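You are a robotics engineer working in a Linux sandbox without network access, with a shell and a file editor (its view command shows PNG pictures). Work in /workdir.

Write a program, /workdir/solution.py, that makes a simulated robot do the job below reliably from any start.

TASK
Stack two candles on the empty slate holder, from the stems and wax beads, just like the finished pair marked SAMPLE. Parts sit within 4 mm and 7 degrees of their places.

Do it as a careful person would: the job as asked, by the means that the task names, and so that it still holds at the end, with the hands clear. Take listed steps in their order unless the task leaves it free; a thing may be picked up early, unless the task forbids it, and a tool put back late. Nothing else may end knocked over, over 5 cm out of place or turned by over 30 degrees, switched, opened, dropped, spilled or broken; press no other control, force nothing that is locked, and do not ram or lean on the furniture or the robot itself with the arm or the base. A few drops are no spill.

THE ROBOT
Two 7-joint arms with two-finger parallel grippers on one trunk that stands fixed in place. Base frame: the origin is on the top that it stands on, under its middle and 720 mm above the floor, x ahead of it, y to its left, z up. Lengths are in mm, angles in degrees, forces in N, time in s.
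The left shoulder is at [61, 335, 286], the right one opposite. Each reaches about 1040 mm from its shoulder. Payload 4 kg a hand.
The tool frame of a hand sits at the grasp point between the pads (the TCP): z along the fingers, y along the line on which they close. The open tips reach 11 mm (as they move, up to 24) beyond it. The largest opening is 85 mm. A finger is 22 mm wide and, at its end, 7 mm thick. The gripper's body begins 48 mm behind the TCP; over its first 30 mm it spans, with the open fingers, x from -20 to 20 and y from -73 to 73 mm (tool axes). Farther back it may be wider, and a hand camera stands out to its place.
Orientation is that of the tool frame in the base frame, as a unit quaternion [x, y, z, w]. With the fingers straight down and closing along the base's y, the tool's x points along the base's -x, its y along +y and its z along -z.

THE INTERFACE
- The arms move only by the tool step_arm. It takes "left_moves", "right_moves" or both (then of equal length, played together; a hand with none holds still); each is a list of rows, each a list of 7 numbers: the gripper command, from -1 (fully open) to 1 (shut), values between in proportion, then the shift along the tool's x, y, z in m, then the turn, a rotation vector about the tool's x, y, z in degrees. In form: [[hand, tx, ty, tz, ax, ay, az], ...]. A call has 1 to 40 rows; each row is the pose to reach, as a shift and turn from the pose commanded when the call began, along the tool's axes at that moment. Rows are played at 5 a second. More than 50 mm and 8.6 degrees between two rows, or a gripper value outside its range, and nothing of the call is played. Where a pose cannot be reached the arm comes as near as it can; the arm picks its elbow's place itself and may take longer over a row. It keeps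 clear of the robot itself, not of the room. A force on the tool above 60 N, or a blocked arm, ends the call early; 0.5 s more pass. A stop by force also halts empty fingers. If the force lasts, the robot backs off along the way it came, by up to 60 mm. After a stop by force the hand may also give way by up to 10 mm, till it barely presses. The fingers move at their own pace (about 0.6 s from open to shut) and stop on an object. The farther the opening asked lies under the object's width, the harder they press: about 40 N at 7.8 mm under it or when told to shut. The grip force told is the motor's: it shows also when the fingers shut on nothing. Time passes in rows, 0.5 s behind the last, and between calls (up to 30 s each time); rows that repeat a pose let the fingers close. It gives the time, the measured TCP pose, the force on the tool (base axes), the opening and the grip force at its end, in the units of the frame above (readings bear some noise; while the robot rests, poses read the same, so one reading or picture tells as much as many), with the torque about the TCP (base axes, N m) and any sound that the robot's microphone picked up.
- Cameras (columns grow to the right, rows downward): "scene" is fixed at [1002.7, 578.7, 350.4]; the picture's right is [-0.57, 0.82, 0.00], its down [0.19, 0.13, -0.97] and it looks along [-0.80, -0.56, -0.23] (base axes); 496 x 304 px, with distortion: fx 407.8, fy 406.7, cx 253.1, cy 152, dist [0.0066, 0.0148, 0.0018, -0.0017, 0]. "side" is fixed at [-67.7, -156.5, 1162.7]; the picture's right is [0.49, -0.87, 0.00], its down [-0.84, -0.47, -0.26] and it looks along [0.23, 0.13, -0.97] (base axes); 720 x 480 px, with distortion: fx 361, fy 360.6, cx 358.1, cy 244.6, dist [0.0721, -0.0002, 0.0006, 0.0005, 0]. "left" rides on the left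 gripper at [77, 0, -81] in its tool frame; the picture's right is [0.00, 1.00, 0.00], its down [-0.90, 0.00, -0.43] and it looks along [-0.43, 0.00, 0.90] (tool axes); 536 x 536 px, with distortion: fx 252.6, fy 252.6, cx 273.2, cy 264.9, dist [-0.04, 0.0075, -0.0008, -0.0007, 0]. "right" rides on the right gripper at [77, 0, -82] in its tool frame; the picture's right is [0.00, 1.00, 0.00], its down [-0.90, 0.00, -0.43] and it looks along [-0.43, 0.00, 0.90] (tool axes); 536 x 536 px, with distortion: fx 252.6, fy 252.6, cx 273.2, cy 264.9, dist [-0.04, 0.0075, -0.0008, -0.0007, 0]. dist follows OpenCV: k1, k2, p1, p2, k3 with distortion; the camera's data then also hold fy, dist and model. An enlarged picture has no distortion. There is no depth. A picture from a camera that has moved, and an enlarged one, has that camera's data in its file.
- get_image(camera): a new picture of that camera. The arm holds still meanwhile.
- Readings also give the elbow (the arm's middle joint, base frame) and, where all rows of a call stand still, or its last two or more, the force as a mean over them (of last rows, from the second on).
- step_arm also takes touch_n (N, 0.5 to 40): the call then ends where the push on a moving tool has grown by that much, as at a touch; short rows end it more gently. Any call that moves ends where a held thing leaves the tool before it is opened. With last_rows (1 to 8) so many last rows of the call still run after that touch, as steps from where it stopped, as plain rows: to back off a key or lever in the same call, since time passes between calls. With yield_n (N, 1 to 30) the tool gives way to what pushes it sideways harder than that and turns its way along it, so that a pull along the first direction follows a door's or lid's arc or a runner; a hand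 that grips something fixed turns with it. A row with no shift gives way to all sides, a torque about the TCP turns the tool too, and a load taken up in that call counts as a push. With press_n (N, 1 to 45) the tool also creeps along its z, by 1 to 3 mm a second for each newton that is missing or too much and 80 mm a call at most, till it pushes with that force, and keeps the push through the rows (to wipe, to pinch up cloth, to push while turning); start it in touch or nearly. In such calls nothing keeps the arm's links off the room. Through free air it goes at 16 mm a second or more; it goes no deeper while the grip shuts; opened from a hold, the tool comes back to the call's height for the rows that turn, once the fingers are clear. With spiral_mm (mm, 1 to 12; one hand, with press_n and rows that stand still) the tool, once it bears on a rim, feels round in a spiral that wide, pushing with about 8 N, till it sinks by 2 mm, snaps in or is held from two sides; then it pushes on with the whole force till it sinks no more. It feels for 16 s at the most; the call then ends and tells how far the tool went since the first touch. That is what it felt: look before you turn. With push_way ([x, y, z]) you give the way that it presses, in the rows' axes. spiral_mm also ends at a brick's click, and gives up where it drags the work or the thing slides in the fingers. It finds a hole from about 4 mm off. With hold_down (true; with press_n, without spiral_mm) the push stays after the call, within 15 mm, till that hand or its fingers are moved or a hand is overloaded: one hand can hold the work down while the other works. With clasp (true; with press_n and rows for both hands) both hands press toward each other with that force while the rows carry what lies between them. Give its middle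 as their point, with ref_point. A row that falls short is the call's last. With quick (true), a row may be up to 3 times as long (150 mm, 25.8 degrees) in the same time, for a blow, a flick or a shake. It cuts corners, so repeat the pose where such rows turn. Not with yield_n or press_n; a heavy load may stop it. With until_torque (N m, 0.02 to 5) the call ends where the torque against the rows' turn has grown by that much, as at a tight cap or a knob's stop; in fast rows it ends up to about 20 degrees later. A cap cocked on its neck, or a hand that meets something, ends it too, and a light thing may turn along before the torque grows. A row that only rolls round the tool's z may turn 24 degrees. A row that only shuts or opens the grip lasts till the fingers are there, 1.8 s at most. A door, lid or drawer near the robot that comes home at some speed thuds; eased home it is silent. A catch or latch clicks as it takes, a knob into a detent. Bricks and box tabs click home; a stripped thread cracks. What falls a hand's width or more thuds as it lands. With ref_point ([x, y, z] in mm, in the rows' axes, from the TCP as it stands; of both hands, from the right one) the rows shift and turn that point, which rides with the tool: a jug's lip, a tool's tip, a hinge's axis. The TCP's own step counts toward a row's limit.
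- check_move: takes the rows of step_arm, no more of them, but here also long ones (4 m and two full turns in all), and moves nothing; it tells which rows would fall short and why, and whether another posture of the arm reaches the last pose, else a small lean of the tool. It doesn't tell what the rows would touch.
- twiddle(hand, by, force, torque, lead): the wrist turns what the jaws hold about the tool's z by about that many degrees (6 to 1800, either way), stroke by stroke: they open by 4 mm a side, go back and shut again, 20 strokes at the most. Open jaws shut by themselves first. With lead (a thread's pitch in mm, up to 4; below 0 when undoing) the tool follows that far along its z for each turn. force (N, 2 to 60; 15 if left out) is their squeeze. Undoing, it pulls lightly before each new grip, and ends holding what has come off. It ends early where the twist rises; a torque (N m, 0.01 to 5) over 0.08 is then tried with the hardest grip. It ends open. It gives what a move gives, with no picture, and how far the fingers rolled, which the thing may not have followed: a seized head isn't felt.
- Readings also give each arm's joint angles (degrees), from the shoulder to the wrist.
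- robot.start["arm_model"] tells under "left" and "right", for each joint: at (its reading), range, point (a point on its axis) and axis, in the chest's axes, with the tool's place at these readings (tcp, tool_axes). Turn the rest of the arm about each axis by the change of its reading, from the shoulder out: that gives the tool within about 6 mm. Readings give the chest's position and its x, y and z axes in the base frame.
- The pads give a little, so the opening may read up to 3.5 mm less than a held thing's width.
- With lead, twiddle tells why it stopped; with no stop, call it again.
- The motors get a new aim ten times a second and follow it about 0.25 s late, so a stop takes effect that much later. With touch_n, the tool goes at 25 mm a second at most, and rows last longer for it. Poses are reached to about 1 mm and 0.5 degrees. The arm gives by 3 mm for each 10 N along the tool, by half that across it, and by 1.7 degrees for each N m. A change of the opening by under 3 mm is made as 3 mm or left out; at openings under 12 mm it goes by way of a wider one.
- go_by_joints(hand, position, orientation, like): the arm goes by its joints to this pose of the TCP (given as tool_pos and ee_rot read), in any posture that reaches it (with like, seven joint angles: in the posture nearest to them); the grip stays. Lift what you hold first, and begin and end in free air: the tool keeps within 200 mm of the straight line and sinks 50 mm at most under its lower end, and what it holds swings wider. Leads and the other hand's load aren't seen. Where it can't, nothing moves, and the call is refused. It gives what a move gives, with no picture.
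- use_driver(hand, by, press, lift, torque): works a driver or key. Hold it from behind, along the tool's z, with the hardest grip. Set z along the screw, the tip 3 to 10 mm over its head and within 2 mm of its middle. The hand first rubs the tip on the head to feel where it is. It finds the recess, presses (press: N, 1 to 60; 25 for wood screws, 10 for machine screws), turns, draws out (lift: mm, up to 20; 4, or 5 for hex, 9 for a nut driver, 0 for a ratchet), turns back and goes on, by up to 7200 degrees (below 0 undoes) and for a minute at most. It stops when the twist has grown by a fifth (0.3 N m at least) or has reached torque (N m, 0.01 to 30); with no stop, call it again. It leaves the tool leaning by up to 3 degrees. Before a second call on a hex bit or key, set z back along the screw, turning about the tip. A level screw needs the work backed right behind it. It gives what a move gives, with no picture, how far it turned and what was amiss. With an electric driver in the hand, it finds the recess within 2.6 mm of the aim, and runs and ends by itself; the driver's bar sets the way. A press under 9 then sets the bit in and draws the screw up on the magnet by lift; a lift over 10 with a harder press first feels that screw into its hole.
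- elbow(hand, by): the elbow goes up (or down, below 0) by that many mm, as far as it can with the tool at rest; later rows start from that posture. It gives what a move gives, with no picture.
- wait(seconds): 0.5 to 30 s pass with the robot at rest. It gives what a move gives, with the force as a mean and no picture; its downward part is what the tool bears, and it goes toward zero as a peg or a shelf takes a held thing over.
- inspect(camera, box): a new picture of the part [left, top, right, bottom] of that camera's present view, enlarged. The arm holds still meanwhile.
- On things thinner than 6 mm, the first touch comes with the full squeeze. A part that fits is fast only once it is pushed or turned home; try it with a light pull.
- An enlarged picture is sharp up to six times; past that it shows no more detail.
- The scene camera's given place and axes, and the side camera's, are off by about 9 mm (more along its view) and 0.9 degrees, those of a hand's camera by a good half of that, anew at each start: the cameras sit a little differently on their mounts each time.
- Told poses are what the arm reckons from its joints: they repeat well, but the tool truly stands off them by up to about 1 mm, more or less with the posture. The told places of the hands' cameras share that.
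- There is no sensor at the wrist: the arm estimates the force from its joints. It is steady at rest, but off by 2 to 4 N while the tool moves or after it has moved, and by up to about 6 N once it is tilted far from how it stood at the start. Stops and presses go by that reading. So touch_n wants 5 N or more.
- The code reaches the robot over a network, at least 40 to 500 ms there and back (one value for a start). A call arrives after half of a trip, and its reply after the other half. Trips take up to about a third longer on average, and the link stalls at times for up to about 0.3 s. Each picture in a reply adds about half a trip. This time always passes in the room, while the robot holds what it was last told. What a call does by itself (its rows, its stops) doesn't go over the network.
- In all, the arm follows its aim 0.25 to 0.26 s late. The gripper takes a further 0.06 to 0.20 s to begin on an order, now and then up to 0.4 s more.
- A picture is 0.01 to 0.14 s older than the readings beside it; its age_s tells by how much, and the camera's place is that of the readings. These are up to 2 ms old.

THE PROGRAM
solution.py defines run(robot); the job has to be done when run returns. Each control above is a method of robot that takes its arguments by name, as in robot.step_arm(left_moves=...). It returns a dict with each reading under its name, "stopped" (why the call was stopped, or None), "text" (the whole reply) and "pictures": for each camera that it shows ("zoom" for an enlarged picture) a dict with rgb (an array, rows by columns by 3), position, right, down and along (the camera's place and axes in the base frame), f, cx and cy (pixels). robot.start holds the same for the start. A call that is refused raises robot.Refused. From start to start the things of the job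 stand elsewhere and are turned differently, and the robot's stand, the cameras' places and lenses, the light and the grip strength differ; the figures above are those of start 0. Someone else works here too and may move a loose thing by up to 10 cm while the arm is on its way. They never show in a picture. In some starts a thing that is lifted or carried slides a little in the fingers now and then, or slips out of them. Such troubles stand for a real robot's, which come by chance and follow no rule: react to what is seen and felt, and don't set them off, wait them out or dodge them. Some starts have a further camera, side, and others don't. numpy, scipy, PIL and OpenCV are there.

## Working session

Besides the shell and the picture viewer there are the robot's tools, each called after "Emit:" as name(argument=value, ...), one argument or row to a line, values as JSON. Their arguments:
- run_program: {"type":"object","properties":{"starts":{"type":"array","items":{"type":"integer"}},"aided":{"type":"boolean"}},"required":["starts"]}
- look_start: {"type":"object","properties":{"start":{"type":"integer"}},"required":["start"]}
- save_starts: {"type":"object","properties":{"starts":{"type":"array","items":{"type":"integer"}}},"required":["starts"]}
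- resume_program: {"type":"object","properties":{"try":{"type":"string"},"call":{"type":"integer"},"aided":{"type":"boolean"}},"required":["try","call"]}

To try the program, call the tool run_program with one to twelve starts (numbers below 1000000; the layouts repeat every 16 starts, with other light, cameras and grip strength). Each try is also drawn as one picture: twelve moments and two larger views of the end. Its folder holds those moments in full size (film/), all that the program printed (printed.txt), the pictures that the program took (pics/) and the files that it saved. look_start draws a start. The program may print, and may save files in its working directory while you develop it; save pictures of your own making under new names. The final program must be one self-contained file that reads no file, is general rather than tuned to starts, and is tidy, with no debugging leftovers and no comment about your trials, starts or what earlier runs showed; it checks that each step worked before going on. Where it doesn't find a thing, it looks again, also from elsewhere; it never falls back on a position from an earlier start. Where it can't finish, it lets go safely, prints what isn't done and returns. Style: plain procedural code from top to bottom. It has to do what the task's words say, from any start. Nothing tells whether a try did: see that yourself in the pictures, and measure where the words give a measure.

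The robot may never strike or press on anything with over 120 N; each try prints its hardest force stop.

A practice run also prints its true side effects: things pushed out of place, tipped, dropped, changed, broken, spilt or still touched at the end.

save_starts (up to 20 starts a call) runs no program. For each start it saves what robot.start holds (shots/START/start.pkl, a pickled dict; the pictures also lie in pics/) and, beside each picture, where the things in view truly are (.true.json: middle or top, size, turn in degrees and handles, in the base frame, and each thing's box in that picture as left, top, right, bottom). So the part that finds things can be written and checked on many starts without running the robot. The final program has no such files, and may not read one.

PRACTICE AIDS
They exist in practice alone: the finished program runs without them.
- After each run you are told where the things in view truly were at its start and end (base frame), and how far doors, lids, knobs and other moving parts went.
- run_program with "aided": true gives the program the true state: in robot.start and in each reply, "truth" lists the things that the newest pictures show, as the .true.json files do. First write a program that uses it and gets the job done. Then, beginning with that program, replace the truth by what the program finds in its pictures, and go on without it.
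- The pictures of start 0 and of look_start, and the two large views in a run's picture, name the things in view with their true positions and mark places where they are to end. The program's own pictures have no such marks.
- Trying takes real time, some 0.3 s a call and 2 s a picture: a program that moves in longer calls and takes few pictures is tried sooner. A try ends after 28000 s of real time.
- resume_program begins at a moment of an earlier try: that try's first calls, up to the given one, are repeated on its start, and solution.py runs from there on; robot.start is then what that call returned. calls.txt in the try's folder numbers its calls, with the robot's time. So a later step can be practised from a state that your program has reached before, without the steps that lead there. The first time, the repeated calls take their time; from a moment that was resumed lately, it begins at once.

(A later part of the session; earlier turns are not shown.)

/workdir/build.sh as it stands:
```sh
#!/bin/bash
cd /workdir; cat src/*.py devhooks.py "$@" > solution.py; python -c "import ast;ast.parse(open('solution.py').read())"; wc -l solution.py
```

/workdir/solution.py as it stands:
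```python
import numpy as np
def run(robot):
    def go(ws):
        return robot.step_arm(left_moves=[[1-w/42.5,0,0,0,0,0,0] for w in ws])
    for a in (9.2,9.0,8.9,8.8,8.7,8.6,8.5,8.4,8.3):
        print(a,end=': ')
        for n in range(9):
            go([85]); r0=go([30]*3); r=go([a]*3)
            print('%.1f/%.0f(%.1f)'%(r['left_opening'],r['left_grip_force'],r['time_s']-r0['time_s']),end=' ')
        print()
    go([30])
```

```bash
cd /workdir && ./build.sh && wc -l src/* devhooks.py && cat src/00_head* src/10_kin* src/20_move* src/25_go*
```

```text
1631 solution.py
   78 src/00_head.py
  169 src/10_kin.py
  100 src/20_move.py
  115 src/25_go.py
  216 src/30_see.py
  188 src/35_find.py
   56 src/36_sample.py
  227 src/40_plan.py
  103 src/50_survey.py
  337 src/60_work.py
   42 devhooks.py
 1631 total
"""Stacks two candles from stems and wax beads on the empty slate holder, as the sample shows them.

The hand cameras survey the table, read the sample and measure every part before it is taken and again
before it is seated. Lengths are in mm, angles in degrees. A thing is a dict with its name, kind, centre
and axes; its last axis runs along its bore or its length.
"""
import cv2
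import numpy as np
from scipy.optimize import least_squares
from scipy.spatial.transform import Rotation

UP = np.array([0.0, 0.0, 1.0])
HANDS = ("left", "right")

# The robot and the room. A block is [x, y, heading, half length, half width, rounding, bottom, top].
FRAME_BLOCKS = [[60, -330, 0, 0, 0, 47, 0, 240], [60, 330, 0, 0, 0, 47, 0, 240],
                [20, -330, 0, 18, 28, 6, 0, 85], [20, 330, 0, 18, 28, 6, 0, 85],
                [60, -332, 0, 0, 0, 62, 225, 335], [60, 332, 0, 0, 0, 62, 225, 335],
                [0, 0, 0, 0, 0, 52, 0, 48], [0, 0, 0, 0, 0, 47, 48, 90],
                [20, 0, 0, 50, 25, 3, 85, 109], [-60, 0, 0, 20, 0, 37, 85, 121]]
FRAME_RODS = [([-6, 0, 110], [-235, 0, 980], 23), ([-230, 0, 900], [-230, 0, 1100], 130)]
WALL_NORMAL, WALL, TABLE_FRONT = np.array([-0.7071, 0.7071, 0.0]), 430.0, -350.0
LINK_FLOOR, CLUTTER_TOP = 70.0, 80.0
JOINT_RESERVE = np.array([8, 8, 8, 3, 8, 6, 8])
JOINT_WEIGHT = np.array([1.0, 1.2, 0.9, 1.0, 0.6, 0.6, 0.25])
PARKED = {"left": [-45, 5, 0, 100, 0, 75], "right": [-50, 5, 0, 100, 0, 75]}
PATH_GAPS = [30.0, 24.0, 18.0]
TOUCH, FIRM_GRIP, SLACK_GRIP = 7.0, 4.5, 2.0
# Leans of the hand from a part's axis in order of preference, for beads and for stems.
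LEANS = ([32, 25, 42, 52], [20, 10, 28, 55])

# The parts: radius and height, and outlines as (radius, height above the middle).
KINDS = dict(blue="disc", white="disc", yellow="saucer", purple="saucer", green="drum", orange="drum",
             pink="ball", teal="ball", red="cone", brown="cone")
SIZES = dict(disc=(25, 16), saucer=(22.5, 20), drum=(16.5, 22), ball=(18, 28), cone=(19, 26), stem=(5, 146))
PROFILES = dict(disc=[(24, -8), (25, -4.5), (25, 4.5), (24, 8)],
                saucer=[(13, -10), (22.5, -4.7), (22.5, 4.7), (13, 10)],
                drum=[(15, -11), (16.5, -9.5), (16.5, 9.5), (15, 11)],
                ball=[(np.sqrt(18 ** 2 - z ** 2), z) for z in np.linspace(-14, 14, 9)],
                cone=[(17, -13), (19, -11), (19, -5), (8.5, 13)],
                stem=[(5, -73), (5, 56), (2.55, 65)])
STEMS = ("first stem", "second stem")
STEM_RADIUS, STEM_LENGTH = SIZES["stem"]
BORE, STACK_ROOM, STEM_PLAY = 5.65, 120, 13.0
SLATE, SLATE_TOP = (100, 42.5), 14.0
SOCKET_X, SOCKET_RADIUS, SOCKET_FLOOR, SOCKET_TOP = 58.0, 15.0, 16.0, 34.0
BOARD, BOARD_TOP, BLOCK_TOP = (117.5, 77.5), 6.0, 30.0
CANDLE_TOP = SOCKET_FLOOR + STEM_LENGTH

# Colours as ranges of hue, saturation and value, once the table's colour has been set right.
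TABLE_COLOUR = np.array([0.54, 0.615, 0.525])
PALETTE = dict(blue=[(217, 234), (0.42, 1), (0.15, 2)], white=[(15, 70), (0, 0.16), (0.55, 2)],
               yellow=[(45, 64), (0.47, 1), (0.4, 2)], purple=[(280, 300), (0.36, 1), (0.15, 2)],
               green=[(98, 118), (0.41, 1), (0.15, 2)], orange=[(21, 32), (0.58, 1), (0.55, 2)],
               pink=[(342, 360), (0.22, 0.5), (0.4, 2)], teal=[(165, 182), (0.45, 1), (0.12, 2)],
               red=[(-3, 10), (0.6, 1), (0.22, 2)], brown=[(19, 30), (0.55, 0.75), (0.12, 0.47)],
               board=[(21, 31), (0.4, 0.55), (0.33, 0.68)], slate=[(0, 360), (0, 0.06), (0.24, 0.46)],
               cream=[(40, 55), (0.24, 0.46), (0.44, 2)], table=[(85, 150), (0.1, 0.33), (0.15, 2)])
# On a stem the flanks of a bead lie in the shade of the beads above it.
PALETTE.update({name + " flank": PALETTE[name] for name in KINDS})
PALETTE.update({"orange flank": [(18, 32), (0.68, 1), (0.3, 2)], "brown flank": [(22, 31), (0.5, 0.62), (0.15, 0.47)],
                "pink flank": [(325, 360), (0.25, 0.5), (0.28, 2)], "purple flank": [(280, 305), (0.38, 1), (0.15, 2)]})
# The least shares of a thing that a fit must have in view, on outer edges, on inner edges and in its colour.
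LEAST_SHARES = dict(bead=(0.55, 0.6, 0.45, 0.25), stem=(0.3, 0.5, 0.2, 0.3),
                    holder=(0.4, 0.45, 0.4, 0.3), board=(0.4, 0.5, 0.5, 0.4))

# A level grid over the table, and views that sweep it: hand, aim, distance, heading and slant.
CELL = 2.5
GRID = np.stack(np.meshgrid(np.arange(-520, 760, CELL), np.arange(-720, 560, CELL)), -1)
ON_TABLE = (GRID @ WALL_NORMAL[:2] > TABLE_FRONT) & (GRID @ WALL_NORMAL[:2] < WALL)
SWEEP = [("left", [340, 150, 0], 390, 20, 14), ("left", [340, 150, 0], 390, -120, 14),
         ("left", [130, -80, 0], 390, -30, 14), ("left", [130, -80, 0], 390, -170, 14),
         ("left", [-60, 175, 70], 380, 175, 42), ("right", [130, -80, 0], 390, 20, 14),
         ("right", [130, -80, 0], 390, 160, 14), ("right", [-60, 175, 70], 430, 135, 42),
         ("right", [-130, -250, 0], 390, 100, 14), ("right", [-150, -400, 0], 390, 120, 14),
         ("right", [-150, -400, 0], 390, -120, 14)]


# ---------------------------------------------------------------- geometry helpers

def unit(v):
    v = np.asarray(v, float)
    return v / np.maximum(np.linalg.norm(v, axis=-1, keepdims=True), 1e-9)


def norm(v):
    return np.linalg.norm(v, axis=-1)


def angle_between(a, b):
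    return np.degrees(np.arccos(np.clip((unit(a) * unit(b)).sum(-1), -1, 1)))


def turn(axis, degrees):
    return Rotation.from_rotvec(np.multiply.outer(np.radians(degrees), unit(axis))).as_matrix()


def frame_of(axis):
    """Three axes as columns, the last along the given one."""
    side = unit(np.cross([0, 1.0, 0] if abs(axis[1]) < 0.9 else [1.0, 0, 0], axis))
    return np.column_stack([side, np.cross(axis, side), axis])


def hand_axes(heading, lean):
    """The tool leans out of the vertical towards a heading, camera uppermost, jaws level."""
    return turn(UP, heading) @ turn([0, 1, 0], -np.asarray(lean, float)) @ np.diag([1.0, -1, -1])


# ---------------------------------------------------------------- arm kinematics

def read_arm(start, hand):
    """The arm's model, with its joints kept off their ends and away from singular postures."""
    arm = {key: np.array(value, float) for key, value in start["arm_model"][hand].items()}
    arm["axis"], arm["chest"] = unit(arm["axis"]), np.array(start["chest position"], float)
    arm["low"] = np.maximum(arm["range"][:, 0] + JOINT_RESERVE, [-180, -25, -115, 20, -130, 14, -180])
    arm["high"] = np.minimum(arm["range"][:, 1] - JOINT_RESERVE, [180, 100, 115, 180, 130, 180, 180])
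    return arm


def forward(arm, q):
    """Tool places, tool axes, joint points and joint axes for rows of joint angles."""
    q = np.atleast_2d(q)
    R = np.tile(np.eye(3), (len(q), 1, 1))
    shift = np.tile(arm["chest"], (len(q), 1))
    points, axes = [], []
    for i in range(7):
        point, axis = arm["point"][i], arm["axis"][i]
        points.append(R @ point + shift)
        axes.append(R @ axis)
        R = R @ turn(axis, q[:, i] - arm["at"][i])
        shift = points[-1] - R @ point
    return R @ arm["tcp"] + shift, R @ arm["tool_axes"].T, np.stack(points, 1), np.stack(axes, 1)


def follow(arm, q, p, R, steps=4):
    """The joint angles nearest to q that reach the poses, and which of them are in range."""
    q = np.atleast_2d(q).astype(float)
    for step in range(steps + 1):
        at, now, points, axes = forward(arm, q)
        miss = np.hstack([(p - at) / 300, Rotation.from_matrix(R @ now.transpose(0, 2, 1)).as_rotvec()])
        if step < steps:
            J = np.concatenate([np.cross(axes, (at[:, None] - points) / 300), axes], 2)
            gain = np.linalg.solve(J.transpose(0, 2, 1) @ J + 1e-4 * np.eye(6), miss[..., None])
            q = q + np.clip(np.degrees((J @ gain)[..., 0]), -25, 25)
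    return q, (norm(miss) < 4e-3) & (joint_room(arm, q) > 0)


def joint_room(arm, q):
    """Degrees left to the nearest joint end, less a reserve."""
    return np.minimum(q - arm["low"], arm["high"] - q).min(-1)


def postures(arm, p, R):
    """Elbow-up postures for each pose: the pose's index and the joint angles."""
    _, rest, points, axes = (a[0] for a in forward(arm, np.zeros(7)))
    sign = np.sign(axes[:, 1] + axes[:, 2])
    shoulder = points[1]
    upper, fore = points[3, 2] - points[1, 2], points[5, 2] - points[3, 2]
    line = p - R[:, :, 2] * norm(arm["tcp"] - arm["point"][5]) - shoulder
    length = norm(line)
    swings = np.radians(np.arange(-60, 61, 15))
    index = np.repeat(np.flatnonzero((length > 235) & (length < upper + fore - 10)), len(swings))
    if not len(index):
        return index, np.zeros((0, 7))
    swing = np.resize(swings, len(index))[:, None]
    line, length = line[index], length[index, None]
    side = unit(np.cross(UP, line))
    along = (upper ** 2 - fore ** 2 + length ** 2) / (2 * length)
    out = np.cross(unit(line), side) * np.cos(swing) + side * np.sin(swing)
    elbow = unit(line) * along + out * np.sqrt(upper ** 2 - along ** 2)
    hinge = unit(np.cross(elbow, line))
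    upper_axes = np.stack([np.cross(hinge, unit(elbow)), hinge, unit(elbow)], 2)
    bend = angle_between(elbow, line - elbow)
    wrist_axes = (upper_axes @ turn([0, 1, 0], bend)).transpose(0, 2, 1) @ R[index] @ rest.T
    q = np.column_stack([euler_zyz(upper_axes), bend, euler_zyz(wrist_axes)])
    leaning_back = q * [1, -1, 1, 1, 1, 1, 1] + [180, 0, 180, 0, 0, 0, 0]
    q, index = np.vstack([q, leaning_back]), np.tile(index, 2)
    q = (q * sign + 180) % 360 - 180
    near = joint_room(arm, q) > -5
    if not near.any():
        return index[near], q[near]
    q, good = follow(arm, q[near], p[index[near]], R[index[near]], 3)
    return index[near][good], q[good]


def euler_zyz(R):
    return np.degrees(np.column_stack([np.arctan2(R[:, 1, 2], R[:, 0, 2]), np.arccos(np.clip(R[:, 2, 2], -1, 1)),
                                       np.arctan2(R[:, 2, 1], -R[:, 2, 0])]))


# ---------------------------------------------------------------- clearances

def tip_reach(opening):
    """How far the finger tips stand out beyond the TCP."""
    return float(np.interp(opening, [0, 20, 43, 60, 75, 85], [24, 23.8, 22, 19, 15, 11]))


def hand_balls(opening):
    """The hand as balls [x, y, z, radius] in the tool frame."""
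    gap, tip = opening / 2, tip_reach(opening)
    half = [[x, gap + 3.5, tip - 3.5, 3.5] for x in (-7.5, 0, 7.5)]
    half += [[x, gap + 7, tip - back, 7] for x in (-4.5, 4.5) for back in (13, 25, 37)]
    knee, root = np.array([gap + 21, tip - 55]), np.array([57, -72 - opening / 6])
    half += [[x, *(knee + (root - knee) * k), 12] for x in (-6, 6) for k in (0, 0.5, 1)]
    half += [[0, 24, -85, 20], [0, 14, -66, 19], [62, 30, -153, 19]]
    middle = [[0, 0, -125, 41], [0, 0, -165, 41], [-41, 0, -96, 21], [-41, 0, -112, 21],
              [12, 0, -56, 8], [82, 0, -99, 20], [52, 0, -116, 10], [62, 0, -153, 19]]
    return np.array(half + [[x, -y, z, r] for x, y, z, r in half] + middle)


def placed(balls, p, R):
    """Tool-frame balls at each of the poses."""
    centres = p[:, None] + balls[:, :3] @ R.transpose(0, 2, 1)
    return np.concatenate([centres, np.broadcast_to(balls[:, 3:], centres.shape[:2] + (1,))], 2)


def link_balls(p, points):
    """Upper arm (6 balls), forearm (6) and wrist (3) for each posture."""
    runs = [(points[:, 1], points[:, 3], np.linspace(0.2, 1, 6), [50, 48, 48, 48, 52, 64]),
            (points[:, 3], points[:, 5], np.linspace(0.17, 1, 6), [52, 44, 42, 42, 46, 54]),
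            (points[:, 5], p, np.array([0.13, 0.25, 0.36]), [44, 40, 39])]
    centres = np.concatenate([a[:, None] + (b - a)[:, None] * k[:, None] for a, b, k, _ in runs], 1)
    radii = np.concatenate([run[3] for run in runs]).astype(float)
    return np.concatenate([centres, np.broadcast_to(radii[:, None], centres.shape[:2] + (1,))], 2)


def gap_to_blocks(balls, blocks):
    """Least gap to upright blocks [x, y, heading, half length, half width, rounding, bottom, top]."""
    gap = np.full(balls.shape[:-1], 999.0)
    for x, y, heading, long, wide, rounding, bottom, top in blocks:
        c, s = np.cos(np.radians(heading)), np.sin(np.radians(heading))
        dx, dy = balls[..., 0] - x, balls[..., 1] - y
        flat = np.hypot(np.maximum(abs(c * dx + s * dy) - long, 0), np.maximum(abs(c * dy - s * dx) - wide, 0)) - rounding
        high = np.maximum(bottom - balls[..., 2], balls[..., 2] - top)
        gap = np.minimum(gap, np.hypot(np.maximum(flat, 0), np.maximum(high, 0)) + np.minimum(np.maximum(flat, high), 0))
    return (gap - balls[..., 3]).min(-1)


def gap_to_rod(balls, a, b, radius):
    a, b = np.asarray(a, float)[..., None, :], np.asarray(b, float)[..., None, :]
    k = np.clip(((balls[..., :3] - a) * (b - a)).sum(-1) / ((b - a) ** 2).sum(-1), 0, 1)
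    return (norm(balls[..., :3] - a - (b - a) * k[..., None]) - balls[..., 3] - radius).min(-1)


def gap_to_frame(balls):
    """Least gap to the robot's fixed parts: arm bases and camera mast."""
    return np.minimum.reduce([gap_to_blocks(balls, FRAME_BLOCKS)] + [gap_to_rod(balls, *rod) for rod in FRAME_RODS])


# ---------------------------------------------------------------- moving the arms

def call(job, name, **arguments):
    reply = getattr(job["robot"], name)(**arguments)
    if "left_tool_pos" in reply:
        job["now"] = reply
    return reply


def other(hand):
    return "left" if hand == "right" else "right"


def joints(job, hand):
    return np.array(job["now"][hand + "_joint angles"], float)


def tool_pose(job, hand):
    return np.array(job["now"][hand + "_tool_pos"], float), Rotation.from_quat(job["now"][hand + "_ee_rot"]).as_matrix()


def opening_of(job, hand):
    return float(job["now"][hand + "_opening"])


def arm_rods(job, hand, q):
    """An arm as thick rods, for the other arm to keep away from."""
    p, R, points, _ = (a[0] for a in forward(job["arms"][hand], q))
    return [(points[1], points[3], 62), (points[3], points[5], 56), (points[5], p - 140 * R[:, 2], 45),
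            (p - 150 * R[:, 2] + 20 * R[:, 0], p - 45 * R[:, 2], 85)]


def gaps(job, hand, q, balls, blocks, rods):
    """For each posture the least gap to the robot itself, and the least gap to the things."""
    p, R, points, _ = forward(job["arms"][hand], q)
    tool, links = placed(balls, p, R), link_balls(p, points)
    both = np.concatenate([tool, links], 1)
    own = [gap_to_frame(both[:, np.r_[:len(balls), len(balls) + 3:len(balls) + 15]]),
           gap_to_rod(tool, points[:, 1], points[:, 3], 48),
           (WALL - both[..., :3] @ WALL_NORMAL - both[..., 3]).min(1),
           (links[..., 2] - links[..., 3]).min(1) - LINK_FLOOR]
    own += [gap_to_rod(both, *rod) - 15 for rod in rods]
    return np.minimum.reduce(own), gap_to_blocks(both, blocks)


def find_path(job, hand, start, goal, balls, resting):
    """Postures from start to goal with clear straight joint moves between them, past the other arm at rest; or None."""
    arm, ends, blocks = job["arms"][hand], np.array([start, goal]), obstacles(job)
    rods = arm_rods(job, other(hand), resting)
    own_end, things_end = gaps(job, hand, ends, balls, blocks, rods)
    lowest = min(forward(arm, ends)[0][:, 2].min() - 10, 110)

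    def clear_share(a, b, margin):
        """How much of each straight move from a row of a to a row of b is clear."""
        a, b = np.broadcast_arrays(np.atleast_2d(a), np.atleast_2d(b))
        counts = (norm((b - a) * JOINT_WEIGHT) / 2.5).astype(int) + 1
        done, alive = np.zeros(len(a), int), np.arange(len(a))
        while len(alive):
            k = np.minimum((done[alive, None] + np.arange(1, 9)) / counts[alive, None], 1)
            q = (a[alive, None] + (b - a)[alive, None] * k[..., None]).reshape(-1, 7)
            own, things = gaps(job, hand, q, balls, blocks, rods)
            away = norm((q[:, None] - ends) * JOINT_WEIGHT)
            good = own > np.minimum((own_end - 2 + 0.4 * np.maximum(away - 6, 0)).min(1), margin)
            good &= things > np.minimum((things_end - 2 + 0.6 * np.maximum(away - 3, 0)).min(1), margin)
            good &= forward(arm, q)[0][:, 2] > lowest
            run = np.cumprod(good.reshape(-1, 8), 1).sum(1)
            done[alive] += run
            alive = alive[(run == 8) & (done[alive] < counts[alive])]
        return np.minimum(done / counts, 1)

    if clear_share(start, goal, PATH_GAPS[0])[0] == 1:
        return [goal]
    trees = [([start], [-1]), ([goal], [-1])]
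    for attempt, margin in enumerate(np.repeat(PATH_GAPS, 8)):
        aims = start + (goal - start) * job["random"].random((24, 1)) + job["random"].normal(size=(24, 7)) * (10 + 3 * attempt)
        aims, tips = np.clip(aims, arm["low"], arm["high"]), []
        for nodes, parents in trees[::1 if attempt % 2 else -1]:
            known = np.array(nodes)
            nearest = norm((aims[:, None] - known) * JOINT_WEIGHT).argmin(1)
            share = clear_share(known[nearest], aims, margin)
            aims = known[nearest] + (aims - known[nearest]) * share[:, None]
            tips.append(len(nodes) + np.arange(len(aims)))
            nodes += list(aims)
            parents += list(nearest)
        if (share == 1).any():
            halves = [[], []]
            for half, (nodes, parents), tip in zip(halves, trees, tips[::1 if attempt % 2 else -1]):
                at = tip[(share == 1).argmax()]
                while at >= 0:
                    half.append(nodes[at])
                    at = parents[at]
            rest, path = halves[0][::-1] + halves[1][1:], []
            while len(rest) > 1:
                reach = np.flatnonzero(clear_share(rest[0], rest[1:], margin) == 1)
                rest = rest[(reach[-1] if len(reach) else 0) + 1:]
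                path.append(rest[0])
            return path
    return None


def grip_value(opening):
    return float(np.clip(1 - opening / 42.5, -1, 1))


def set_opening(job, hand, opening):
    job["grip"][hand] = grip_value(opening)
    call(job, "step_arm", **{hand + "_moves": [[job["grip"][hand], 0, 0, 0, 0, 0, 0]] * 3})


def grip_force(job, hand):
    return float(job["now"][hand + "_grip_force"])


def squeeze(job, hand, width):
    """Closes the fingers on a part of about this width only till they hold it, since wax cracks; tells whether they do."""
    for under in (1.2, 1.5, 1.8, 2.2, 2.6, 3.2) if width < 15 else (4.0, 7.0):
        set_opening(job, hand, width - under)
        trace("      squeeze", under, opening_of(job, hand), grip_force(job, hand))
        if grip_force(job, hand) > FIRM_GRIP:
            return abs(opening_of(job, hand) - width + 0.5) < 3
    return False


def glide(job, hand, way, R=None, **options):
    """Straight moves through (place, mm a row), turning on the first; tells whether they ran to their end."""
    start, axes = tool_pose(job, hand)
    spin = np.zeros(3) if R is None else Rotation.from_matrix(axes.T @ R).as_rotvec(degrees=True)
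    rows, at = [], start
    for place, step in way:
        count = int(min(max(norm(place - at) / step, 0 if rows else norm(spin) / 4) + 1, 40 - len(rows) - len(way)))
        shares = np.linspace(0, 1, max(count, 1) + 1)[1:]
        rows += [[job["grip"][hand], *((at + (place - at) * k - start) @ axes / 1000), *(spin * (1 if rows else k))] for k in shares]
        at = place
    return call(job, "step_arm", **{hand + "_moves": rows}, **options)["stopped"] is None


def arrive(job, hand, plan):
    """Brings the tool to the free pose at which a plan starts; tells whether it got there."""
    def close_by(distance, degrees):
        p, R = tool_pose(job, hand)
        return norm(p - plan["start"]) < distance and np.degrees(Rotation.from_matrix(R.T @ plan["R"]).magnitude()) < degrees

    if not close_by(15, 12) and not (park(job, other(hand)) and travel(job, hand, plan["posture"])):
        return False
    return close_by(3, 2) or (glide(job, hand, [(plan["start"], 10)], plan["R"]) and close_by(4, 3))


def carried_balls(job, hand):
    """The hand with whatever it holds."""
    balls = hand_balls(opening_of(job, hand))
    held = job["held"][hand]
    return balls if held is None else np.vstack([balls, thing_balls(held)])


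def travel(job, hand, goal):
    """Takes the arm to a posture along a clear path; tells whether it got there."""
    arm, holding = job["arms"][hand], job["held"][hand] is not None
    for attempt in range(4):
        path = find_path(job, hand, joints(job, hand), goal, carried_balls(job, hand), joints(job, other(hand)))
        if path is None:
            return False
        on_course = True
        for corner in path:
            start = joints(job, hand)
            for q in legs(arm, start, corner, 1 + attempt):
                p, R = (a[0] for a in forward(arm, q)[:2])
                try:
                    reply = call(job, "go_by_joints", hand=hand, position=p.tolist(), like=q.tolist(),
                                 orientation=Rotation.from_matrix(R).as_quat().tolist())
                except job["robot"].Refused as refusal:
                    trace("refused", refusal, q.round())
                    on_course = False
                    break
                if holding and lost_hold(job, hand):
                    return False
                off = norm(forward(arm, joints(job, hand))[2][0] - forward(arm, q)[2][0]).max()
                if reply["stopped"] or off > 35 or abs(joints(job, hand) - q).max() > 45:
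                    trace("off course", reply["stopped"], q.round(), joints(job, hand))
                    on_course = False
                    break
            if not on_course:
                break
        if on_course:
            return True
    return False


def legs(arm, start, end, fineness):
    """Postures along a straight joint move, spaced so that the tool stays near the chord of each leg."""
    for count in range(1, 9):
        q = start + (end - start) * np.linspace(0, 1, 2 * count + 1)[:, None]
        p = forward(arm, q)[0]
        bulge = p[1::2] - (p[:-1:2] + p[2::2]) / 2
        if norm(bulge).max() < 35 and abs(end - start)[:6].max() / count < 70 and abs(end - start)[6] / count < 130:
            break
    return start + (end - start) * np.linspace(0, 1, count * fineness + 1)[1:, None]


def parked(job, hand):
    return np.append(PARKED[hand], np.clip(joints(job, hand)[6], -160, 160))


def park(job, hand):
    return abs(joints(job, hand) - parked(job, hand)).max() < 15 or travel(job, hand, parked(job, hand))


def lost_hold(job, hand):
    """Whether the grip has gone slack and finds nothing on closing further, in which case the hand counts as empty."""
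    if job["held"][hand] and grip_force(job, hand) < SLACK_GRIP and not squeeze(job, hand, opening_of(job, hand)):
        trace("! lost", job["held"][hand]["name"], tool_pose(job, hand)[0], job["now"]["stopped"])
        job["fallen"][job["held"][hand]["name"]] = tool_pose(job, hand)[0] * [1, 1, 0]
        job["held"][hand] = None
    return job["held"][hand] is None
```

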